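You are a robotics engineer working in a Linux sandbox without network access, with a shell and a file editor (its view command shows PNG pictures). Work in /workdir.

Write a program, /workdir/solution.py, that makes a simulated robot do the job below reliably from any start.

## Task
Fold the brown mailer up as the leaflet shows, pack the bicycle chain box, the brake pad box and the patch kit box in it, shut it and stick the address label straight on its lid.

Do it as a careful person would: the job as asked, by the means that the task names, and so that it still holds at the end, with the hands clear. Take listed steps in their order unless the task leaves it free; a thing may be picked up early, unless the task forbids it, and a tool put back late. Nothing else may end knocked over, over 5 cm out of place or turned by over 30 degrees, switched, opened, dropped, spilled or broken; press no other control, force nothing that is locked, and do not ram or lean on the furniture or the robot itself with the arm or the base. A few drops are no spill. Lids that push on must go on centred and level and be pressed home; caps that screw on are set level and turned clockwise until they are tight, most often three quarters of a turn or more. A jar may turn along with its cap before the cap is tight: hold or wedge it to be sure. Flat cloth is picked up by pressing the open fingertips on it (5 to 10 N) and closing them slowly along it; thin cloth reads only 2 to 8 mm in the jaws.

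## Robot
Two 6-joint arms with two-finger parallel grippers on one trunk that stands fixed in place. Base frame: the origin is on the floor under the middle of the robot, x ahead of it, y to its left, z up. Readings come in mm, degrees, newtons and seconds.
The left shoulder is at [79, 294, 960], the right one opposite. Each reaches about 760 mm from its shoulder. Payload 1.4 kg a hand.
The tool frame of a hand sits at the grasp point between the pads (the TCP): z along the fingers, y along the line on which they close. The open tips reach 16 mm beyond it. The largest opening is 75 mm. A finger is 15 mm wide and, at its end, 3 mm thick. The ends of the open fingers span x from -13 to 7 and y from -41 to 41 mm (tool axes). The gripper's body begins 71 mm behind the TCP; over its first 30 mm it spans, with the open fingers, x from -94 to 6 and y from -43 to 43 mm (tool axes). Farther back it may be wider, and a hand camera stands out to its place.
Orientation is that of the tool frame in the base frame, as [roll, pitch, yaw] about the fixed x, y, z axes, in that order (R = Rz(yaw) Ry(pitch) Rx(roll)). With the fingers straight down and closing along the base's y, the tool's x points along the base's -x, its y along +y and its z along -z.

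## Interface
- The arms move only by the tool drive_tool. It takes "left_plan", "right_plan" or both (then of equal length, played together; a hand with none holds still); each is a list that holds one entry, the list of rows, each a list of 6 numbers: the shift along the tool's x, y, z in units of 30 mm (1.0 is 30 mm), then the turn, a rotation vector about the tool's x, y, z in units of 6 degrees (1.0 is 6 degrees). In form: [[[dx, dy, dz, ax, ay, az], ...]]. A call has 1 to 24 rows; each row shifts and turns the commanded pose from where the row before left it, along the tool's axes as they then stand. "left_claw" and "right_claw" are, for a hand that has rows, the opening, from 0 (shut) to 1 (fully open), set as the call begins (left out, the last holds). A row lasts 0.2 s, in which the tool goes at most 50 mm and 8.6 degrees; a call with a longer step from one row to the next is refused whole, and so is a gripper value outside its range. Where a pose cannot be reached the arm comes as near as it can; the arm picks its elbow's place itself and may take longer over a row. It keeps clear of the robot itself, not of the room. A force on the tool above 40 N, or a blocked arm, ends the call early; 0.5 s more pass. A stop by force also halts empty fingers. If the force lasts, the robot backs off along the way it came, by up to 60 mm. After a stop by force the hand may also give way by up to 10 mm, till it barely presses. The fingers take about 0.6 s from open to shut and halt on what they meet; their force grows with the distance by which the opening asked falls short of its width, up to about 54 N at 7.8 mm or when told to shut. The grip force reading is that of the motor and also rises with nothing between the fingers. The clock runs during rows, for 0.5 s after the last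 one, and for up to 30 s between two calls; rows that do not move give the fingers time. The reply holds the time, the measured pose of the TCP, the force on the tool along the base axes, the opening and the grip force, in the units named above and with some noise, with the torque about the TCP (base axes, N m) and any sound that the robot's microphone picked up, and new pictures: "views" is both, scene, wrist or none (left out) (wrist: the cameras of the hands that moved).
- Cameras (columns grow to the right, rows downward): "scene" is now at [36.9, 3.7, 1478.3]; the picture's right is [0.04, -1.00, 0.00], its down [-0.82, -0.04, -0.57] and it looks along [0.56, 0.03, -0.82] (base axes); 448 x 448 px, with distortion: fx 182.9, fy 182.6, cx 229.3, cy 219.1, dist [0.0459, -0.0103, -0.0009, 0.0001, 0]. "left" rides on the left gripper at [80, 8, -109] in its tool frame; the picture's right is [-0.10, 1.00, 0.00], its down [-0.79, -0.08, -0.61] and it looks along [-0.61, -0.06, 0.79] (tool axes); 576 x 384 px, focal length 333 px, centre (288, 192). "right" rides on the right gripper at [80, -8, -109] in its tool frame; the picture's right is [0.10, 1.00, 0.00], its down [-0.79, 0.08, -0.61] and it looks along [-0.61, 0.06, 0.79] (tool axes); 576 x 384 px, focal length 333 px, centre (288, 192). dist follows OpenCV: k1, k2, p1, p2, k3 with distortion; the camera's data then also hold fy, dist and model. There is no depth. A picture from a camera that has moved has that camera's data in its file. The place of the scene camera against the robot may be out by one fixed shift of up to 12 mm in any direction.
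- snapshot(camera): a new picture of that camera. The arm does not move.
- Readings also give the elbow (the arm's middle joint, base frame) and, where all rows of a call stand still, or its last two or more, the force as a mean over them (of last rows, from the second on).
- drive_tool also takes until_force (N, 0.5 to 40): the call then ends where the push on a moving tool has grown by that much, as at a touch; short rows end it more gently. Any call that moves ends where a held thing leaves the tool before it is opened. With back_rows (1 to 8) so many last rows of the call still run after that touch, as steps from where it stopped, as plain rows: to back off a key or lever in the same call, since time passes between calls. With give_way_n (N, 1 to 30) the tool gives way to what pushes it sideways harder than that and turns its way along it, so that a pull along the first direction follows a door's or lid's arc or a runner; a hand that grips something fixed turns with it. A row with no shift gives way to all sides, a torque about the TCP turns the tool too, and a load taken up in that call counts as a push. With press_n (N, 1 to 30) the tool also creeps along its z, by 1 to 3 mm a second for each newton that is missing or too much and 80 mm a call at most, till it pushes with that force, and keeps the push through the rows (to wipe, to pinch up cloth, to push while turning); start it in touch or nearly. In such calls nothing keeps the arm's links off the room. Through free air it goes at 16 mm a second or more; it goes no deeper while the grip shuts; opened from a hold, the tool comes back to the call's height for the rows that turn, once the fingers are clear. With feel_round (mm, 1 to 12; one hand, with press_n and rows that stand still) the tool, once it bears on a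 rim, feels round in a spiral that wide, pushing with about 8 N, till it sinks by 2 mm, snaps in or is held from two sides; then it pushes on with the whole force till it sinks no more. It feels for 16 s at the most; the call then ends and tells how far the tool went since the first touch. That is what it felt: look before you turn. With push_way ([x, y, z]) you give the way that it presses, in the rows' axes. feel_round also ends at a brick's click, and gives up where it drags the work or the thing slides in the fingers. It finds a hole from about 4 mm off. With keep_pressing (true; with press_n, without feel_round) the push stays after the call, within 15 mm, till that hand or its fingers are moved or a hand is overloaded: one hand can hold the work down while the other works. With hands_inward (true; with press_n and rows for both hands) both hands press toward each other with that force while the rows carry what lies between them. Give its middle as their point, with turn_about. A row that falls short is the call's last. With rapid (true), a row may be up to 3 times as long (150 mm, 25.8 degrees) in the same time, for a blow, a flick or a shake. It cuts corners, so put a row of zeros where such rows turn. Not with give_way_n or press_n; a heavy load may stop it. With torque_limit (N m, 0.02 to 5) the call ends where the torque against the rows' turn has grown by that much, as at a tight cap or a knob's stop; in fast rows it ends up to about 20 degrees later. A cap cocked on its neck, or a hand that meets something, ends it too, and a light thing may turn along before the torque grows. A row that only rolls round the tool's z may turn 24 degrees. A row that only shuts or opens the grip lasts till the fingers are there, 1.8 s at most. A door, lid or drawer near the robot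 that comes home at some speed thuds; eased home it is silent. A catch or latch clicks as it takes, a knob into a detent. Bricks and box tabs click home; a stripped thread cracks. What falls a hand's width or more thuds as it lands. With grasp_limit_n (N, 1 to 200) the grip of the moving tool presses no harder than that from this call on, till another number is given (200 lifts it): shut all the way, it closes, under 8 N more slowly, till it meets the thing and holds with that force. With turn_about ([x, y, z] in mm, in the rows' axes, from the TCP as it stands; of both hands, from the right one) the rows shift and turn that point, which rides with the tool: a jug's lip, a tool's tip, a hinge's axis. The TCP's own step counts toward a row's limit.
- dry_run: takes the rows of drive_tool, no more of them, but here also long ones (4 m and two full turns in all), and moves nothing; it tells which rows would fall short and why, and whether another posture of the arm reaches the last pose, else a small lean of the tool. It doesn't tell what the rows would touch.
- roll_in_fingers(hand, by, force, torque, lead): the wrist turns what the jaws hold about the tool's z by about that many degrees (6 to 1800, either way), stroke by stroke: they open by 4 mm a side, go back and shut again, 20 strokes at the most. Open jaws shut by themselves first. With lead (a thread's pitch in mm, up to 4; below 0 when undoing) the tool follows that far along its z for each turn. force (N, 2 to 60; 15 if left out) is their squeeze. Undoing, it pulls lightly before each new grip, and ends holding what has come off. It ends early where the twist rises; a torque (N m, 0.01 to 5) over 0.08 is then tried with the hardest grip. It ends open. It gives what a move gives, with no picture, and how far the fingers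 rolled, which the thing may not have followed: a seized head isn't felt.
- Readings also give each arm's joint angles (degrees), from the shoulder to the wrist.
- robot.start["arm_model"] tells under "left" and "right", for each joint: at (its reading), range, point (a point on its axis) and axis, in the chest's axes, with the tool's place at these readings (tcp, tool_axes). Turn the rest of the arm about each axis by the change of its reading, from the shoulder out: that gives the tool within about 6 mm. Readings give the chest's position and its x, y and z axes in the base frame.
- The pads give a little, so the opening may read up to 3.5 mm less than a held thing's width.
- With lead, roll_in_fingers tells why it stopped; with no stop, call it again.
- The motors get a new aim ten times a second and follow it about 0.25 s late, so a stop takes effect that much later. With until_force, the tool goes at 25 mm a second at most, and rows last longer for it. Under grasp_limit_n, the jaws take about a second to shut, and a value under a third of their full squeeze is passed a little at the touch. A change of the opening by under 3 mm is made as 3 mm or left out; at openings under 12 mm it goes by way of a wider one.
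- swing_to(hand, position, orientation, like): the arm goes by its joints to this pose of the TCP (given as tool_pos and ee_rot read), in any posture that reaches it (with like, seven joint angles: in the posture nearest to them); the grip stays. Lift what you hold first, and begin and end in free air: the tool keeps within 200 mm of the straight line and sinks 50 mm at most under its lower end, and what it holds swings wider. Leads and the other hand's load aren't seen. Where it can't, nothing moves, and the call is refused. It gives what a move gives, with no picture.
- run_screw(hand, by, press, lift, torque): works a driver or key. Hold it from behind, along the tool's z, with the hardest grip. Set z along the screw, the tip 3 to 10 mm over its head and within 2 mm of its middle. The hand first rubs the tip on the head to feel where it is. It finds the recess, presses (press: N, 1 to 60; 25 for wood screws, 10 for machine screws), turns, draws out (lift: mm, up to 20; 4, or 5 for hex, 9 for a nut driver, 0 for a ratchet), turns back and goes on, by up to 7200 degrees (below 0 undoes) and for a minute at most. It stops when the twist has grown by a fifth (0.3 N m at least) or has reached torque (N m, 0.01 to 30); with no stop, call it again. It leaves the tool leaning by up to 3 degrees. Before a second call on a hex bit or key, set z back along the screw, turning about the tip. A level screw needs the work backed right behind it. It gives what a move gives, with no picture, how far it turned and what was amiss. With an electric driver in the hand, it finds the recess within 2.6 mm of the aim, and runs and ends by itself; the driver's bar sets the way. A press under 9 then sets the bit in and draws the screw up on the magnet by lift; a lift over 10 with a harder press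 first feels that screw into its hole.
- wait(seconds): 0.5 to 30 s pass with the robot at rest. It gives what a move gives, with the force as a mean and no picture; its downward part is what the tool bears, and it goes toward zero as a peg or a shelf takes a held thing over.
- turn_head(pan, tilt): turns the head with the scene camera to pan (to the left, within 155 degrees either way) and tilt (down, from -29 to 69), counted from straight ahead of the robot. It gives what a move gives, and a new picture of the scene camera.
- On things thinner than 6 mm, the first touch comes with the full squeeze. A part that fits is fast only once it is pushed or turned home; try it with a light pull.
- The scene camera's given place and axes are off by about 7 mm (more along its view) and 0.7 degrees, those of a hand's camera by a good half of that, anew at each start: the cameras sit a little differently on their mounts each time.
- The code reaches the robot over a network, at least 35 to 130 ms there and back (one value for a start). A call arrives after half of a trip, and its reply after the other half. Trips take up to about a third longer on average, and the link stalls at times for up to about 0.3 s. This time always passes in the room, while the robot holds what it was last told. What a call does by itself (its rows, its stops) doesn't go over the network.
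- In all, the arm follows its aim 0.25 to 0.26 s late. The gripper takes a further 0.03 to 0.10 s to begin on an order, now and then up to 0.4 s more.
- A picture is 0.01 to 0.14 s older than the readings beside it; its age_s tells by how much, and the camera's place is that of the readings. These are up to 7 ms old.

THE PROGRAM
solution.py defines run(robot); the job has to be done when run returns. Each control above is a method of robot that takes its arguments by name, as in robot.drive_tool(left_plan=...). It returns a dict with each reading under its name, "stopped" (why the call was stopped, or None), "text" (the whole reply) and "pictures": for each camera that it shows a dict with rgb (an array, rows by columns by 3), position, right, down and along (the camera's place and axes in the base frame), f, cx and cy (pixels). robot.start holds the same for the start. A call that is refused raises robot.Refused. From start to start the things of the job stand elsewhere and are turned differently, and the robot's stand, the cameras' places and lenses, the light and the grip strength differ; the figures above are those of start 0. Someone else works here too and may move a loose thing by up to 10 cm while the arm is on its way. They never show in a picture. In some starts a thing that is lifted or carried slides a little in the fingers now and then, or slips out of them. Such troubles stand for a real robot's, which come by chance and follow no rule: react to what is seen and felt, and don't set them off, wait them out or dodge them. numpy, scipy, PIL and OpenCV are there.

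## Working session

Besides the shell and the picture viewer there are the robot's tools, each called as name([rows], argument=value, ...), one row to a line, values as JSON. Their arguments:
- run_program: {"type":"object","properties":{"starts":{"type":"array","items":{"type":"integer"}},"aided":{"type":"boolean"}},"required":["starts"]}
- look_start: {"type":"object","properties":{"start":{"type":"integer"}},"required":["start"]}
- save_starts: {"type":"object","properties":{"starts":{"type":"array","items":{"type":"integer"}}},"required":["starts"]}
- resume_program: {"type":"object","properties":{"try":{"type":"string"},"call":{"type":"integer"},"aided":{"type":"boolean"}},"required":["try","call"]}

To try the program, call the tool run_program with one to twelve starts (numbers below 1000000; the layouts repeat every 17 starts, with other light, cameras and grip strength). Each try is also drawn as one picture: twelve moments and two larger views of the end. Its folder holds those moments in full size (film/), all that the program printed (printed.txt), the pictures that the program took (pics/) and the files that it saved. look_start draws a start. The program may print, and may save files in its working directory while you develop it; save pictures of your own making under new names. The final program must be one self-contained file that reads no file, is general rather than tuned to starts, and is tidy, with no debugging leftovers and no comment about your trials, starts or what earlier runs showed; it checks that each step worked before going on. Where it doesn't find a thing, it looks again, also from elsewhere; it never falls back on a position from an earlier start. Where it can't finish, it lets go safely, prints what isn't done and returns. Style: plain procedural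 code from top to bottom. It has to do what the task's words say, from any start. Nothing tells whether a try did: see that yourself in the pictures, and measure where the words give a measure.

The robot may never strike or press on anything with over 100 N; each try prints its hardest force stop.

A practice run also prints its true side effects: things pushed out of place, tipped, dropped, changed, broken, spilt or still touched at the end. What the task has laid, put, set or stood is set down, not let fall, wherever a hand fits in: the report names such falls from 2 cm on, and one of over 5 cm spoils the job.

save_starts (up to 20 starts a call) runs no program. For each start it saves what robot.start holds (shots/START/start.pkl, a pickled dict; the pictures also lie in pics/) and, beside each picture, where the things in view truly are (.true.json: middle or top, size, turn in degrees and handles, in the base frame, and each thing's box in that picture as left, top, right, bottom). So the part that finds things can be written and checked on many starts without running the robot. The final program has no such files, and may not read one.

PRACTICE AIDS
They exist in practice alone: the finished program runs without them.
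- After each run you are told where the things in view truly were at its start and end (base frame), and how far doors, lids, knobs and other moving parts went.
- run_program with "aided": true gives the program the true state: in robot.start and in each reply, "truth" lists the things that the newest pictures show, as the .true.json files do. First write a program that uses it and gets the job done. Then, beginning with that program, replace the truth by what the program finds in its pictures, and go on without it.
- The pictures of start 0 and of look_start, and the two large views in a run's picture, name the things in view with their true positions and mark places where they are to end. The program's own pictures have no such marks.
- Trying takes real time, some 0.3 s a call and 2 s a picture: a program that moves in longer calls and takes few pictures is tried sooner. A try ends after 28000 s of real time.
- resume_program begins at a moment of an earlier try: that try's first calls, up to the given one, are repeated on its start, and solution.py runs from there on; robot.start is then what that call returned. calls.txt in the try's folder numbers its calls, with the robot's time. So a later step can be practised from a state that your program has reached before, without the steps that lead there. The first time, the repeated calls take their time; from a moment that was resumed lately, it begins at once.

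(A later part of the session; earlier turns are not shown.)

```bash
cd /workdir; cat final/a_geometry.py final/c_motion.py
```

```text
"""Folds the brown mailer, packs the three boxes in it, shuts it and sticks the address label on its lid.

Lengths are in mm, angles in degrees and forces in N. A pose is a pair (position, rotation matrix) in the base frame.
The mailer's frame has its origin on the table under the middle of its floor, x to the right, y to the lid and z up.
Points given for one hand use that frame mirrored, so that x always runs out toward that hand's side.
"""
import math
import re
import cv2
import numpy as np
from scipy.ndimage import map_coordinates
from scipy.optimize import least_squares
from scipy.sparse.csgraph import shortest_path
from scipy.spatial.distance import cdist
from scipy.spatial.transform import Rotation
#: Geometry
X, Y, Z = np.eye(3)
DOWN = np.diag([-1., 1, -1])
TABLE = 750.
CARD = 3.
HANDS = ('left', 'right')
SIDE = {'left': 1, 'right': -1}
OTHER = {'left': 'right', 'right': 'left'}
def cos(a): return math.cos(math.radians(a))
def sin(a): return math.sin(math.radians(a))
def atan(y, x): return math.degrees(math.atan2(y, x))
def norm(v): return float(np.linalg.norm(v))
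def unit(v): return np.asarray(v, float)/(norm(v)+1e-12)
def wrap(a, period=360): return (a+period/2) % period-period/2
def cross(a, b): return np.array([a[1]*b[2]-a[2]*b[1], a[2]*b[0]-a[0]*b[2], a[0]*b[1]-a[1]*b[0]])
def rot_x(a): return np.array([[1, 0, 0], [0, cos(a), -sin(a)], [0, sin(a), cos(a)]])
def rot_y(a): return np.array([[cos(a), 0, sin(a)], [0, 1, 0], [-sin(a), 0, cos(a)]])
def rot_z(a): return np.array([[cos(a), -sin(a), 0], [sin(a), cos(a), 0], [0, 0, 1]])
def turn(v):
    """The rotation matrix of a rotation vector in degrees."""
    return cv2.Rodrigues(np.radians(np.asarray(v, float)))[0]
def turn_of(R): return Rotation.from_matrix(R).as_rotvec(degrees=True)
def between(a, b, share): return a[0]+(b[0]-a[0])*share, a[1]@turn(turn_of(a[1].T@b[1])*share)
def moved(pose, shift): return pose[0]+shift, pose[1]
def backed(pose, distance):
    """The pose drawn back along its fingers."""
    return pose[0]-distance*pose[1][:, 2], pose[1]
#: The arms
JOINT_POINTS = np.array([[60, 300, 919], [80, 300, 960], [80, 300, 1224], [20, 300, 1469], [20, 300, 1543], [20, 300, 1543.]])
JOINT_LOW = np.array([-148, -88, 2, -88, 2, -118.])
JOINT_HIGH = np.array([173, 118, 175, 88, 178, 118.])
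JOINT_STIFFNESS = np.array([80, 80, 80, 10.5, 10.5, 10.5])
JOINT_STICTION = np.array([.2, .3, .2, .3, .3, .3])
TIP = np.array([0, 0, 16.])
def chain(hand, q):
    """The tool's pose, and a point on and the direction of each joint axis, for the joint angles q."""
    s = SIDE[hand]; R = np.eye(3); shift = np.zeros(3); points = []; axes = []
    for point, axis, angle in zip(JOINT_POINTS*[1, s, 1], (-s*Z, Y, Y, Y, -s*X, Y), q):
        points.append(R@point+shift); axes.append(R@axis); step = turn(axes[-1]*angle)
        R = step@R; shift = step@(shift-points[-1])+points[-1]
    return (R@[64, 133.7*s, 1543]+shift, R@rot_x(90*s)), np.array(points), np.array(axes)
def forward(hand, q): return chain(hand, q)[0]
def solve(hand, pose):
    """The joint angles that reach a pose with the elbow up, or come nearest to it, and how many mm the arm could still stretch."""
    p, R = pose; s = SIDE[hand]; wrist = p-166.3*R[:, 2]-44*R[:, 0]-[60, 300*s, 960]
    heading = atan(wrist[1], wrist[0]); fingers = rot_z(-heading)@R[:, 2]
    side = math.degrees(math.acos(np.clip(-s*fingers[1], -1, 1))); pitch = (atan(fingers[0], fingers[2])+72) % 360-72
    out = norm(wrist[:2])-20-74*sin(pitch); up = wrist[2]-74*cos(pitch); upper = 264; fore = math.hypot(60, 245)
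    bend = math.degrees(math.acos(np.clip((out**2+up**2-upper**2-fore**2)/(2*upper*fore), -1, cos(6))))
    shoulder = atan(out, up)-atan(fore*sin(bend), upper+fore*cos(bend)); elbow = bend+atan(60, 245)
    rest = (rot_z(heading)@rot_y(pitch)@rot_x(s*(90-side))).T@R
    return np.array([-s*heading, shoulder, elbow, pitch-shoulder-elbow, side, -s*atan(rest[1, 0], rest[0, 0])]), upper+fore-math.hypot(out, up)
def inverse(hand, pose): return solve(hand, pose)[0]
def finger_points():
    points = []
    for z in (16, 8, 0, -10, -20, -31, -42, -62):
        heel = np.interp(-z, [-16, 0, 20, 33, 42], [-6, -19, -47, -70, -95]); thick = np.interp(-z, [-16, 42, 62], [3, 22, 25])
        points += [(x, y, z) for x in np.linspace(heel, 7, max(2, int((7-heel)/14))) for y in (0, thick)]
    return np.array(points)
FINGER = finger_points()
PALM = np.array([(x, y, z) for x in np.linspace(-95, 8, 6) for y in np.linspace(-43, 43, 5) for z in (-62, -90)])
def arm_parts(hand, pose, width):
    """The arm as a list of convex parts from the fingers to the upper arm, each as points and a radius round them."""
    p, R = pose; along = np.linspace(0, 1, 8)[:, None]
    parts = [(FINGER*[1, s, 1]+[0, s*width/2, 0], 0) for s in (-1, 1)]
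    parts += [(PALM, 0), ([-44, 0, -100]-90*along*Z, 29), (np.array([[20, 0, -112], [53, 0, -112], [86, 8*SIDE[hand], -118]]), 17)]
    parts = [(p+points@R.T, radius) for points, radius in parts]
    _, joints, axes = chain(hand, inverse(hand, pose)); motor = axes[4]*np.sign(axes[4]@cross(joints[4]-joints[3], axes[3]))
    parts.append((joints[4]+motor*(45+33*along[::7]), 36))
    return parts+[(joints[i]+(joints[j]-joints[i])*along*share, radius) for i, j, share, radius in ((3, 4, 1, 38), (2, 3, 1, 38), (2, 1, .55, 45))]
#: The mailer's panels: parent, a point on the crease, the crease's axis and the outline on the flat blank
def mirrored(outline): return [(-x, y) for x, y in outline[::-1]]
def symmetric(half): return half+mirrored(half)
def panel_table():
    panels = {'floor': (None, None, None, symmetric([(88.4, -49.2), (88.4, 49.2)])), 'front': ('floor', (0, -49.2), -X, symmetric([(0.1, -93.8), (5, -95.2), (8.7, -99), (10, -104), (85, -104), (85, -49.2)])), 'back': ('floor', (0, 49.2), X, symmetric([(85, 49.2), (85, 104)])), 'lid': ('back', (0, 104), X, symmetric([(80, 104), (77, 107), (77, 199)])), 'tuck': ('lid', (0, 199), X, symmetric([(72.8, 199), (72.8, 226), (70.3, 236), (63.3, 244.3), (50, 248.2)]))}
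    for hand in HANDS:
        for name, parent, outline in (('front ear', 'front', [(85, -102), (104.4, -101.2), (130, -86), (130, -56.2), (127.5, -52.7), (85, -52.7)]), ('back ear', 'back', [(85, 52.7), (127.5, 52.7), (130, 56.2), (130, 86), (104.4, 101.2), (85, 102)]), ('wing', 'lid', [(77, 107), (80.3, 107), (90.9, 110.1), (102.2, 117.5), (113.8, 132.1), (123.3, 147.6), (123.3, 176.5), (77, 192)]), ('outer', 'floor', [(88.4, -50.7), (143.6, -50.7), (143.6, 50.7), (88.4, 50.7)]), ('top', hand+' outer', [(143.6, -46.7), (150.3, -46.5), (150.3, 46.5), (143.6, 46.7)]), ('inner', hand+' top', [(150.3, -46.5), (203.8, -44), (203.8, 44), (150.3, 46.5)])):
            panels[hand+' '+name] = (parent, (-SIDE[hand]*outline[0][0], 0), SIDE[hand]*Y, mirrored(outline) if hand == 'left' else outline)
    return panels
PANELS = panel_table()
NAMES = list(PANELS)
OUTLINES = [np.array([(x, y, 0.) for x, y in panel[3]]) for panel in PANELS.values()]
def panel_poses(place, angles):
    """Rotations and shifts that take each panel from the flat blank to the room.

    place is (x, y, yaw). angles holds each panel's fold; that of the floor is its tilt about the back crease."""
    level = rot_z(place[2]); tilted = level@rot_x(-angles['floor'])
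    poses = {'floor': (tilted, np.array([place[0], place[1], TABLE+CARD/2])+(level-tilted)@(49.2*Y))}
    for name in NAMES[1:]:
        parent, point, axis, _ = PANELS[name]; R, t = poses[parent]; fold = turn(axis*(angles[name]+angles['floor']*(name == 'back'))); crease = np.array([*point, 0.])
        poses[name] = (R@fold, R@(crease-fold@crease)+t)
    return np.array([R for R, t in poses.values()]), np.array([t for R, t in poses.values()])
#: What the program knows, kept in S. A hand's errors are six joint offsets, a turn and a shift of its camera, and a shift of its arm
S = {}
BOXES = {'bicycle chain box': (2, (95, 45, 20)), 'brake pad box': (0, (70, 42, 18)), 'patch kit box': (1, (75, 38, 20))}
LABEL_SIZE = (85, 60, 0)
LABEL_HEIGHT = 825.5
PARK = {hand: (np.array([230, 300.*SIDE[hand], 960]), rot_z(-30*SIDE[hand])@DOWN) for hand in HANDS}
def require(condition, trouble):
    if not condition: raise RuntimeError(trouble)
def reach(hand, pose):
    """How many degrees a pose leaves to the nearest joint limit, the arm's stretch counted alike; negative if out of reach."""
    q, slack = solve(hand, pose); q = q-S['error'][hand][:6]
    return min(*(q-JOINT_LOW), *(JOINT_HIGH-q), slack/1.5)
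def read_pose(hand): return np.array(S['read'][hand+'_tool_pos'], float), Rotation.from_euler('xyz', S['read'][hand+'_ee_rot'], degrees=True).as_matrix()
def width_of(hand): return S['read'][hand+'_width']
def truly(hand, pose, error=None):
    """Where the hand truly is when it reads this pose."""
    error = S['error'][hand] if error is None else error
    return moved(forward(hand, inverse(hand, pose)+error[:6]), error[12:])
def reading_for(hand, pose):
    """The command that takes the hand to this pose, or as near as its joints allow."""
    error = S['error'][hand]; require(reach(hand, pose) > -20, 'the '+hand+' arm cannot reach there')
    return forward(hand, np.clip(inverse(hand, moved(pose, -error[12:]))-error[:6], JOINT_LOW+.5, JOINT_HIGH-.5))
def pose_of(hand): return truly(hand, read_pose(hand))
def aim_of(hand): return truly(hand, S['command'][hand])
def tip_of(hand, tip=TIP):
    p, R = pose_of(hand)
    return p+R@tip
def with_tip(point, R, tip=TIP): return point-R@tip, R
#: Moving
def note(reply): S['read'] = reply; S['clicks'] += 'click' in reply['text']
def drive(commands, claw=None, **options):
    """Sends the hands through lists of commanded poses, one for each row."""
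    count = max(len(poses) for poses in commands.values()); commands = {hand: (poses+poses[-1:]*count)[:count] for hand, poses in commands.items()}
    for first in range(0, count, 24):
        call = dict(options)
        for hand, poses in commands.items():
            poses = [S['command'][hand]]+poses[first:first+24]
            call[hand+'_plan'] = [[np.r_[R.T@(b-a)/30, turn_of(R.T@T)/6].tolist() for (a, R), (b, T) in zip(poses, poses[1:])]]
            if claw is not None and first == 0: call[hand+'_claw'] = float(np.clip(claw/75, 0, 1))
        note(S['robot'].drive_tool(**call))
        if S['read']['stopped']: return carry_on({hand: poses[first:] for hand, poses in commands.items()})
        short = {hand: float(mm) for hand, mm in re.findall(r'(left|right) hand out of reach.*?short by ([\d.]+) mm', S['read']['text'])}; S['astray'].update(short)
        S['command'].update({hand: poses[first:first+24][-1] if short.get(hand, 0) < 8 else read_pose(hand) for hand, poses in commands.items()})
        require(max(short.values(), default=0) < 8, 'an arm fell short of its pose')
def carry_on(commands):
    """A stop takes both commands back to where the hands are. Where card has only slid from open jaws, the move is finished."""
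    stopped = S['read']['stopped']; wanted = S['command']; S['command'] = {hand: read_pose(hand) for hand in HANDS}
    require('held thing' in stopped and not S['carried'], 'the arm was stopped: '+stopped)
    for hand in S['held']: go(hand, truly(hand, wanted[hand]), step=10)
    row = re.search(r'row (\d+)', stopped); row = int(row[1])-1 if row else -1
    drive({hand: rows_through(hand, [truly(hand, pose) for pose in poses[row:]], 10, 5) for hand, poses in commands.items()})
def rows_through(hand, poses, step, twist):
    rows = []; last = aim_of(hand)
    for pose in poses:
        count = math.ceil(max(norm(pose[0]-last[0])/step, norm(turn_of(last[1].T@pose[1]))/twist, 1e-6))
        rows += [reading_for(hand, between(last, pose, (i+1)/count)) for i in range(count)]; last = pose
    return rows
def go(hand, *poses, step=25., twist=7., rest=0, claw=None, **options):
    """Moves in straight lines through the poses; claw is the opening in mm."""
    rows = rows_through(hand, poses, step, twist)
    drive({hand: rows+rows[-1:]*rest}, claw, **options)
def grip(hand, claw, rows=2, **options): drive({hand: [S['command'][hand]]*rows}, claw, **options)
def pause(seconds): note(S['robot'].wait(seconds=seconds))
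def settle(hand, pose):
    """Corrects the command until the soft arm rests at the pose."""
    for _ in range(3):
        p, R = pose_of(hand); aim = aim_of(hand)
        if norm(pose[0]-p) < .8: return
        require(norm(aim[0]-p) < 40, 'something is in the way of the '+hand+' arm')
        go(hand, (aim[0]+pose[0]-p, pose[1]@R.T@aim[1]))
def sag(hand): return aim_of(hand)[0]-pose_of(hand)[0]
def pushing(hand, pose, force, tip=TIP, torque=0*Z):
    """The aim that makes the tip, resting at this pose, push with this force and twist with this torque (N m)."""
    q = inverse(hand, pose); _, points, axes = chain(hand, q)
    bend = np.degrees((axes*(np.cross((pose[0]+pose[1]@tip-points)/1000, force)+torque)).sum(1)/JOINT_STIFFNESS)
    return forward(hand, q+bend+JOINT_STICTION*np.tanh(bend/.2))
def lag(hand): return inverse(hand, S['command'][hand])-inverse(hand, read_pose(hand))
def track(hand, *poses, limit=16., **options):
    """Follows the poses one by one, leading each by the lag that the load causes, up to about limit newtons."""
    most = np.array([4, 6, 5, 16, 14, 8])
    for pose in poses:
        share = min(1, limit/(norm(S['read'][hand+'_wrist_force'])+1e-9))
        go(hand, forward(hand, inverse(hand, pose)+np.clip(lag(hand)*share, -most, most)), **options)
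def arrive(hand, pose, within=1.2, tries=5, **options):
    """Pushes on until the tip has reached the pose."""
    for _ in range(tries):
        if norm(tip_of(hand)-pose[0]-pose[1]@TIP) < within: return
        track(hand, pose, rest=1, **options)
def ease(hand, *poses, **options):
    """Goes through the poses while the lead fades."""
    lead = lag(hand)
    go(hand, *[forward(hand, inverse(hand, pose)+lead*(1-(i+1)/len(poses))) for i, pose in enumerate(poses)], **options)
def relax(hand):
    """Takes the command back to where the hand is, so that it does not jump when it lets go."""
    go(hand, pose_of(hand), step=10, rest=1)
def withdraw(hand, distance): go(hand, backed(aim_of(hand), distance))
#: Keeping clear of things. A block is a rotation, a middle and half its size
def block(place, size, base=TABLE, offset=0.):
    R = rot_z(place[2])
    return R, np.array([place[0], place[1], base+size[2]/2])+offset*R[:, 1], np.array(size)/2
BODY = [block((0, 0, 0), (160, 160, 1500), 0), block((0, 0, 0), (334, 872, 856), 0), block((60, 290, 0), (128, 76, 986), 0), block((60, -290, 0), (128, 76, 986), 0)]
def mailer_blocks():
    return [(R, R@(outline.max(0)+outline.min(0))/2+t, np.ptp(outline, axis=0)/2+Z*CARD/2) for R, t, outline in zip(*panel_poses(S['place'], S['angles']), OUTLINES)]
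def room_blocks():
    """The table, what stands behind and beside it, and the robot's own body."""
    front, right, left = S['table']
    return [block((front+350, (left+right)/2, 0), (700, 950, 100), TABLE-100), block((front+580, (left+right)/2, 0), (200, 950, 400)), block((600, left+170, 0), (1200, 300, 130)), block((600, left+250, 0), (1200, 300, 450)), *BODY]
def dispenser_blocks():
    if 'label' not in S['things']: return []
    return [block(S['things']['label'], (124, 122, 77), offset=53), block(S['things']['label'], (85, 60, 4), LABEL_HEIGHT-2)]
def fixed_blocks(): return room_blocks()+dispenser_blocks()
def box_blocks(but=None): return [block(place, BOXES[name][1]) for name, place in S['things'].items() if name in BOXES and name != but]
def surroundings(but=None): return fixed_blocks()+box_blocks(but)+(mailer_blocks() if S['place'] is not None else [])
def beads(hand, pose, width):
    """The arm from above its elbow, and what it carries, as points and their radii."""
    *parts, (upper_arm, radius) = arm_parts(hand, pose, width); parts += [(upper_arm[:4], radius), (pose[0]+S['load'][hand]@pose[1].T, 0)]
    return np.vstack([points for points, radius in parts]), np.concatenate([[radius]*len(points) for points, radius in parts])
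def other_arm(hand): return beads(OTHER[hand], pose_of(OTHER[hand]), width_of(OTHER[hand]))
def distance_to(blocks, points, radii=0):
    R, middle, half = map(np.array, zip(*blocks)); beyond = abs((points-middle[:, None])@R)-half[:, None]
    return (np.linalg.norm(beyond.clip(0), axis=2)+beyond.max(2).clip(None, 0)-radii).min()
def gap_between(a, b):
    """The room between two sets of beads, with a margin round the arms' links."""
    (points, radii), (others, other_radii) = a, b
    return (cdist(points, others)-(radii+13*(radii > 30))[:, None]-(other_radii+13*(other_radii > 30))).min()
def joint_path(hand, a, b, step, twist):
    """The poses after a on the way to b, with all joints turning evenly."""
    coarse = [forward(hand, a+(b-a)*share) for share in np.linspace(0, 1, 7)]
    count = math.ceil(6*max(max(norm(q[0]-p[0])/step, norm(turn_of(p[1].T@q[1]))/twist, 1e-3) for p, q in zip(coarse, coarse[1:])))
    return [forward(hand, a+(b-a)*(i+1)/count) for i in range(count)]
def route(hand, goal, width):
    """Joint angles to pass on the way to the goal, chosen to keep clear of everything known."""
    blocks = surroundings(); other = other_arm(hand)
    def cost(a, b):
        arms = [beads(hand, pose, width) for pose in joint_path(hand, a, b, 22, 9)]
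        room = np.array([min(distance_to(blocks, *arm), gap_between(arm, other)+4) for arm in arms])
        return (1+np.exp((14-room.clip(-25))/4)).sum(), room.min()
    start = aim_of(hand); ends = [inverse(hand, start), inverse(hand, goal)]
    if cost(*ends)[1] > 18: return ends
    out = np.array([-50, 60*SIDE[hand], 50]); middle = between(start, goal, .5)
    vias = [via for pose in (start, goal) for via in (backed(pose, 60), moved(pose, 70*Z), moved(pose, out))]+[moved(middle, 110*Z), moved(middle, 2*out), PARK[hand]]
    nodes = ends+[inverse(hand, via) for via in vias if reach(hand, via) > 2]; costs = np.zeros((len(nodes), len(nodes)))
    for i, j in zip(*np.triu_indices(len(nodes), 1)): costs[i, j] = cost(nodes[i], nodes[j])[0]+2
    before = shortest_path(costs, directed=False, indices=1, return_predecessors=True)[1]; path = [0]
    while path[-1] != 1: path.append(before[path[-1]])
    LOG('route', hand, path, min(cost(nodes[i], nodes[j])[1] for i, j in zip(path, path[1:])))
    return [nodes[i] for i in path]
def travel(hand, goal, claw=None):
    """Moves through free air to the goal. The opening is set on the way or, where there is no room for that, at the goal."""
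    early = claw is not None and distance_to(surroundings(), *beads(hand, aim_of(hand), claw)) > 25
    nodes = route(hand, goal, claw if early else width_of(hand)); rows = []
    for a, b in zip(nodes, nodes[1:]):
        rows += [reading_for(hand, pose) for pose in joint_path(hand, a, b, 36, 7.5)]; rows.append(rows[-1])
    if early: drive({hand: rows}, claw, grasp_limit_n=200)
    else: drive({hand: rows})
    if claw is not None and abs(claw-width_of(hand)) > 1.5: grip(hand, claw, 3, grasp_limit_n=200)
def park(*hands):
    """Moves the hands out of the way, and makes sure that the robot holds the command that the program thinks it has."""
    for hand in hands:
        if norm(aim_of(hand)[0]-PARK[hand][0]) > 8: travel(hand, PARK[hand])
        if hand in S['astray'] or norm(sag(hand)) > 14 or norm(turn_of(pose_of(hand)[1].T@aim_of(hand)[1])) > 4:
            p, R = S['command'][hand]; LOG('resync', hand, sag(hand)); S['astray'].discard(hand)
            note(S['robot'].swing_to(hand=hand, position=p.tolist(), orientation=Rotation.from_matrix(R).as_euler('xyz', degrees=True).tolist(), like=S['read'][hand+'_joint angles']))
#: Poses in the mailer's frame, mirrored for the hand
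def axes_for(hand, place=None): return rot_z((S['place'] if place is None else place)[2])*[-SIDE[hand], 1, 1]
def way(hand, v): return axes_for(hand)@np.asarray(v, float)
def spot(hand, point): return np.array([*S['place'][:2], TABLE])+way(hand, point)
def put(hand, point, R, tip=TIP): return with_tip(spot(hand, point), R, tip)
def got(hand, tip=TIP): return (tip_of(hand, tip)-spot(hand, 0*Z))@axes_for(hand)
def facing(hand, fingers, camera):
    """The orientation with the fingers along one direction and the camera on the side of another."""
    z = unit(way(hand, fingers)); y = unit(cross(z, way(hand, camera)))
    return np.array([cross(y, z), y, z]).T
def leaning(hand, yaw, out=0., near=0.):
    """Fingers down, the camera to the front (yaw 0) or outward (yaw 90); then the hand leans outward and to the front."""
    lean = turn([near, out, 0])
    return facing(hand, lean@-Z, lean@[sin(yaw), -cos(yaw), 0])
def finger(hand, R, width, side):
    """The tip, in the tool's frame, of the finger that lies on this side."""
    return TIP+Y*np.sign(R[:, 1]@way(hand, side))*(width/2+1.7)
def nose(hand, R, ahead):
    """The part of the shut fingertips that is foremost in this direction."""
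    return TIP+[7, 3, 0]*np.tanh(3*way(hand, ahead)@R)
```

```bash
cd /workdir; cat final/f_sides.py final/j_main.py
```

```text
#: The side walls: outer wall, top strip and inner wall, whose tab locks in a slot of the floor
ROLL = ((89, 78, 36), (89, 95, 35), (89, 112, 35), (89, 126, 36), (89, 138, 39), (89, 149, 42), (90, 158, 42))
LEVERING = ((6, 3, 0), (11, 4, .1), (13.5, 6, .3), (16, 8, .55), (18, 10, .8), (20, 11, 1), (22, 12, 1.2))
def side_angles(hand): return [S['angles'][hand+' '+part] for part in ('outer', 'top', 'inner')]
def expect_side(hand, *angles): expect(dict(zip([hand+' '+part for part in ('outer', 'top', 'inner')], angles)))
def creased(hand): return sum(side_angles(hand)[1:]) > 38
def looks_shut(hand):
    outer, top, inner = side_angles(hand)
    return outer > 82 and top+inner > 155
def lock_in(hand):
    S['locked'].add(hand); expect_side(hand, 90, 88, 92); expect({hand+' front ear': 90, hand+' back ear': 90})
def catch_side(hand, force=6.):
    """Lifts the flat flap's edge by friction, so that it stays far enough off the table for a fingertip."""
    R = side_hand(hand, 6.5, 32); tip = finger(hand, R, 50, X)+5*X; pivot = np.array([147, -18, 0.])
    def ray(a): return rising('side', a)
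    def arc(a, r): return put(hand, pivot+r*ray(a), R, tip)
    def push(a, r, load): return pushing(hand, arc(a, r), way(hand, load), tip)
    def polar():
        x, _, z = got(hand, tip)-pivot
        return atan(z, x), math.hypot(x, z)
    travel(hand, moved(arc(0, 67), 40*Z), 50); sight(hand)
    go(hand, moved(arc(0, 67), 6*Z), push(0, 67, -2*Z), step=8, rest=1)
    go(hand, push(0, 59, -X-2*Z), push(0, 59, -.6*force*X-2*Z), step=6, rest=1)
    go(hand, push(0, polar()[1], -force*X-2*Z), step=6, rest=1)
    for nudge in range(12):
        a, r = polar(); LOG('@@catch', hand, tip, a, r); harder = 1+.08*max(0, nudge-4)
        if a > 40: break
        go(hand, push(max(a, 0)+(9 if a < 5 else 13 if a < 20 else 10), r, harder*(-force*ray(a+3)+min(2.4, .7+a/22)*ray(a+90))), step=5)
    LOG('@caught', hand, tip); pause(1.5)
    go(hand, push(a-10, r, -.7*force*ray(a-10)), push(a-20, r, -.4*force*ray(a-20)), arc(a-27, r), arc(a-32, r+20), put(hand, (235, -18, 60), R, tip), step=7)
    expect_side(hand, 0, 6, 6)
def edge_of(hand):
    """Where the side flap's free edge is."""
    outer, top, inner = side_angles(hand)
    return CREASES['side']+55.2*rising('side', outer)+6.7*rising('side', outer+top)+53.5*rising('side', outer+top+inner)
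def forking(hand, x, z, out, width, down=0.):
    """The outer fingertip of the parted jaws at this place by the side flap, bearing down with this force."""
    R = side_hand(hand, out); tip = finger(hand, R, width, X)
    return pushing(hand, put(hand, (x, 6, z), R, tip), way(hand, (-.3*down, 0, -down)), tip)
def crease_side(hand):
    """Takes the flap between the parted fingers and turns them upright. One fingertip holds the outer wall down, so the top crease bends."""
    x, _, z = edge_of(hand); width = float(np.clip(.74*z-.67*(x-144)+22, 40, 75)); inside = forking(hand, 146, 6, 48, width)
    travel(hand, forking(hand, 215, 45, 40, width), width); sight(hand); go(hand, forking(hand, 215, 14, 46, width), step=12); settle(hand, forking(hand, 214, 9, 46, width)); offset = sag(hand)*[1, 1, .6]
    go(hand, *[moved(forking(hand, x, 5, 47, width), offset) for x in (211, 190)], step=6, rest=1); LOG('@under', hand, finger(hand, aim_of(hand)[1], width, X))
    track(hand, forking(hand, 168, 6, 48, width), inside, step=7, limit=7); arrive(hand, inside, 2, 2, limit=7); LOG('@in', hand, finger(hand, aim_of(hand)[1], width, X))
    for width in np.arange(18, width-5, 11)[::-1]: track(hand, forking(hand, 146, 6, 48, width), claw=width, limit=7)
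    go(hand, *[forking(hand, 146, 5, out, 18, down) for out, down in ((36, 3), (22, 5), (8, 7), (-8, 7))], step=6, twist=4, rest=2); LOG('@creased', hand, finger(hand, aim_of(hand)[1], width, X)); pause(2)
    go(hand, *[forking(hand, 147, 5, out, 18, down) for out, down in ((6, 5), (22, 3), (36, 0))], step=8, twist=5); grip(hand, 45, 2); withdraw(hand, 80)
    look({hand+' outer': 0, hand+' top': 54, hand+' inner': 6}, (hand,))
def raise_side(hand):
    """Lifts the outer wall with one finger of the open hand, the flap swinging past the other."""
    def under(r, a, width=75):
        R = side_hand(hand, np.interp(a, [14, 72], [50, 58])-(75-width)/3)
        return put(hand, CREASES['side']+r*rising('side', a), R, finger(hand, R, width, X))
    first = max(3, side_angles(hand)[0]-22); start = under(72 if first < 10 else 50, first)
    travel(hand, backed(start, 75), 75); sight(hand); go(hand, start, step=12, rest=1)
    if first < 10: track(hand, under(60, 3), under(51, 5), limit=8); arrive(hand, under(51, 5), 2, 2, limit=8)
    track(hand, *[under(r, a) for r, a in ((48.5, 14), (47.5, 26), (46, 42), (43.5, 58)) if a > first], step=7, limit=10)
    track(hand, under(41, 72), under(41, 83), limit=8); arrive(hand, under(41, 83), 2, 2, limit=8)
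    track(hand, under(40, 84, 62), claw=62, rest=1, limit=8); LOG('@up', hand)
def rolling(hand, outer, fold, depth):
    """The pose and opening with one fingertip on the outer wall and one on the inner, depth mm past the top."""
    outside = CREASES['side']+38*rising('side', outer)+3.2*rising('side', outer-90)
    inside = CREASES['side']+55.2*rising('side', outer)+6.7*rising('side', outer+fold/2)+depth*rising('side', outer+fold)+3.2*rising('side', outer+fold-90)
    outside[2] = min(outside[2], inside[2]); span = inside-outside; width = norm(span)-3.4; R = side_hand(hand, atan(span[2], -span[0]), 40)
    return put(hand, outside+3*Y, R, finger(hand, R, width, X)), width
def roll_side(hand, stages):
    for stage in stages:
        pose, width = rolling(hand, *stage); track(hand, pose, claw=width, rest=1, limit=9)
    LOG('@rolled', hand); require(tip_of(hand)[2] < (pose[0]+pose[1]@TIP)[2]+12, 'the fingers are caught on top of the side wall')
def draw_walls(hand):
    """Presses on both ears of this side and closes the jaws a little, which draws the front and back walls upright."""
    R = leaning(hand, 90, 15, 1); x = 86.5+27*cos(np.mean([S['angles'][hand+' '+wall+' ear'] for wall in ('front', 'back')]))
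    def on_ears(inward, z, force=0): return pushing(hand, put(hand, (x-inward, 0, z), R), way(hand, -force*(Z+.07*X)))
    relax(OTHER[hand]); release(hand, 65)
    for aside in (0, 5, -5):
        go(hand, on_ears(-8, 85), claw=66, rest=1); sight(hand, 3); go(hand, on_ears(aside, 70), rest=1); settle(hand, on_ears(aside, 66))
        go(hand, on_ears(aside, 55), on_ears(aside+2, 54, 18), step=7, rest=1); LOG('@@ears', hand)
        if got(hand)[2] > 42: break
        relax(hand); go(hand, moved(aim_of(hand), (80-got(hand)[2])*Z), step=12)
    require(got(hand)[2] > 42, 'the fingers missed the ears')
    for width, z, inward in ((58, 53, 5), (51, 51, 8), (46, 50, 10)): go(hand, on_ears(aside+inward, z, 18), claw=width, rest=1)
    S['held'][hand] = pose_of(hand); LOG('@drawn', hand)
def levering(hand, lean, force, torque):
    """The parted jaws over a double wall, leaning inward, bearing down and twisting further."""
    R = side_hand(hand, -lean, 40); tip = finger(hand, R, 16, -X)
    return pushing(hand, put(hand, (min(79, 72.5+lean/2), 5, 27), R, tip), -force*Z, tip, torque*cross(Z, way(hand, -X)))
def lock_side(hand):
    """Leans the jaws inward over the double wall. One fingertip then presses the inner wall out and rolls it down until its tab clicks in."""
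    holder = OTHER[hand]; clicks = S['clicks']
    go(hand, levering(hand, 0, 0, 0), claw=16, step=4, rest=3); LOG('@closed', hand)
    relax(holder); S['held'][holder] = pose_of(holder); release(holder, 65); park(holder)
    for _ in range(3):
        for stage in LEVERING:
            go(hand, levering(hand, *stage), step=4, twist=2, rest=2); LOG('@@lever', hand, stage[0], S['read'][hand+'_gripper_force'])
            if S['clicks'] > clicks: return lock_in(hand)
            if S['read'][hand+'_gripper_force'] > 44: break
        go(hand, levering(hand, 12, 4, 0), levering(hand, 2, 1, 0), step=5, twist=3, rest=1); LOG('@unlevered', hand)
def leave_side(hand):
    """Takes the fingers off a side wall. One that is not locked springs open between them."""
    relax(hand); grip(hand, 32 if hand in S['locked'] else 75, 4); LOG('@leaving', hand); withdraw(hand, 65)
    if hand not in S['locked']: expect_side(hand, 65, 65, 70)
def straddle(hand):
    """Lowers the parted fingers over a double wall that stands shut but is not locked."""
    pose = rolling(hand, 90, 178, 41)[0]
    travel(hand, backed(pose, 85), 34); sight(hand); go(hand, backed(pose, 66)); settle(hand, backed(pose, 66)); go(hand, pose, step=10, rest=1)
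def crease_top(hand):
    for _ in range(3):
        if creased(hand): return
        if edge_of(hand)[2] < 24: catch_side(hand)
        crease_side(hand)
    require(creased(hand), 'the top of the side wall did not bend')
def roll_in(hand, standing):
    """Brings a side wall up and over its ears, unless it stands so already, and locks it."""
    holder = OTHER[hand]
    if standing: straddle(hand)
    else: raise_side(hand); roll_side(hand, ROLL[:3]); expect_side(hand, 90, 74, 34)
    if holder in S['locked']: go(holder, pushing(holder, S['held'][holder], -11*Z), step=10)
    else: draw_walls(holder)
    if not standing: roll_side(hand, ROLL[3:])
    expect_side(hand, 90, 75, 100); lock_side(hand)
def fold_side(hand):
    """A side wall counts as locked when its tab has clicked, or when it stands shut after being locked twice."""
    holder = OTHER[hand]; bring_to(S['stages']['work'], 25, 7); standing = looks_shut(hand); hold_floor(holder); crease_top(hand)
    try: roll_in(hand, standing)
    finally: leave_side(hand)
    park(hand); look()
    if standing and looks_shut(hand): lock_in(hand)
    if hand in S['locked']: seat_side(hand)
def seat_side(hand):
    """Presses on a double wall's top so that its tab goes fully home."""
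    def above(z, force=0): return pushing(hand, put(hand, (83.5, 0, z), side_hand(hand, 10, 40)), -force*Z)
    travel(hand, above(80), 0); sight(hand); go(hand, above(68), rest=1); settle(hand, above(66))
    go(hand, above(60), above(58, 8), above(58, 15), step=6, rest=3); LOG('@seated', hand); go(hand, above(60), above(100), step=10); park(hand)
#: The job
def choose_stages():
    """Chooses the places at which the mailer is worked on, within both arms' reach and clear of what stands round it."""
    blocks = fixed_blocks()[1:]; place = S['place']
    def lying(place): return min(18, distance_to(blocks, [*place[:2], TABLE]+EDGE_POINT@rot_z(place[2]).T))
    def working(place):
        S['place'] = place; poses = [(hand, pose) for hand in HANDS for pose in (forking(hand, 215, 14, 47, 40), put(hand, (105, 25, 24), leaning(hand, -8, 44, 28)))]
        return min(16, *[distance_to(blocks, *beads(hand, pose, 40)) for hand, pose in poses])
    flat = max(np.array([(372, y, -90.) for y in (42, 50, 58)]), key=lying); work = max(np.array([(410, y, -91.) for y in (76, 86, 66, 96, 56, 46, 36)]), key=working)
    S['stages'] = {'flat': flat, 'stood': np.array([385, 50, -67.]), 'over': np.array([412, 70, -68.]), 'work': work}; S['place'] = place; LOG('stages', flat, work)
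    S['open mailer'] = [block(work, (186, 108, 58)), block(work, (250, 10, 200), offset=52)]
def next_step():
    """The first thing that is still to do, as its description, a function and its arguments; None when all is done."""
    angles = S['angles']; unlocked = [hand for hand in HANDS[::-1] if hand not in S['locked']]
    for name in in_the_way() if unlocked else []: return 'moving the '+name+' aside', clear_away, name
    if blank(): return 'raising the front and back walls', raise_walls
    if len(unlocked) == 2 and all(len(open_ears(hand)) == 2 for hand in HANDS):
        if angles['back'] < 68: return 'folding the back wall', fold_back
        if angles['front'] < 70: return 'folding the front wall', fold_front
    for hand in unlocked:
        if open_ears(hand): return 'folding the '+hand+' ears', fold_ears, hand
    for hand in unlocked: return 'folding the '+hand+' side wall', fold_side, hand
    for name in BOXES:
        if name not in S['packed']: return 'packing the '+name, pack, name
    if angles['lid'] < 80:
        for hand in HANDS[::-1]:
            if angles[hand+' wing'] < 80: return 'folding the '+hand+' wing', fold_wing, hand
        if angles['tuck'] < 35: return 'bending the tuck flap', bend_tuck
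        return 'shutting the lid', shut_lid
    if not S['labelled']: return 'sticking the label on', stick_label
def let_go():
    """Frees both hands from whatever they touch, the one that holds the mailer down last, and moves them out of the way."""
    for hand in sorted(HANDS, key=lambda hand: hand in S['held']):
        if norm(pose_of(hand)[0]-PARK[hand][0]) > 30 and tip_of(hand)[2] < TABLE+200:
            if hand in S['carried'] and holds(hand, S['carried'][hand]): put_away(hand)
            open_hand(hand, min(75, width_of(hand)+14*(width_of(hand) > 1))); away = backed(aim_of(hand), 50)
            if reach(hand, away) > 0: go(hand, away, step=12)
        S['load'][hand] = np.zeros((0, 3)); S['carried'].pop(hand, None)
    S['held'].clear(); park(*HANDS)
def recover():
    """Lets go and measures the mailer anew."""
    for attempts_left in (2, 1, 0):
        try:
            let_go(); look()
            return
        except Exception as trouble:
            LOG('TROUBLE', 'recovering', trouble); require(attempts_left, str(trouble))
def prepare(robot):
    begin(robot); park(*HANDS); S['read'] = robot.turn_head(pan=0, tilt=58)
    find_mailer(); calibrate(); find_things([*BOXES, 'label']); look_at('right', 'label'); park('right'); choose_stages()
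def work(last=None):
    tries = {}
    while step := next_step():
        what, action, *arguments = step; tries[what] = tries.get(what, 0)+1; LOG('STEP', what)
        if last and what.startswith(last): return
        require(tries[what] <= D.get('tries', 6)+3*what.startswith(('moving', 'packing')), what+' did not succeed')
        try: action(*arguments)
        except Exception as trouble:
            print('Trouble while '+what+':', trouble); LOG('TROUBLE', trouble); recover()
def run(robot):
    prepare(robot); work()
```

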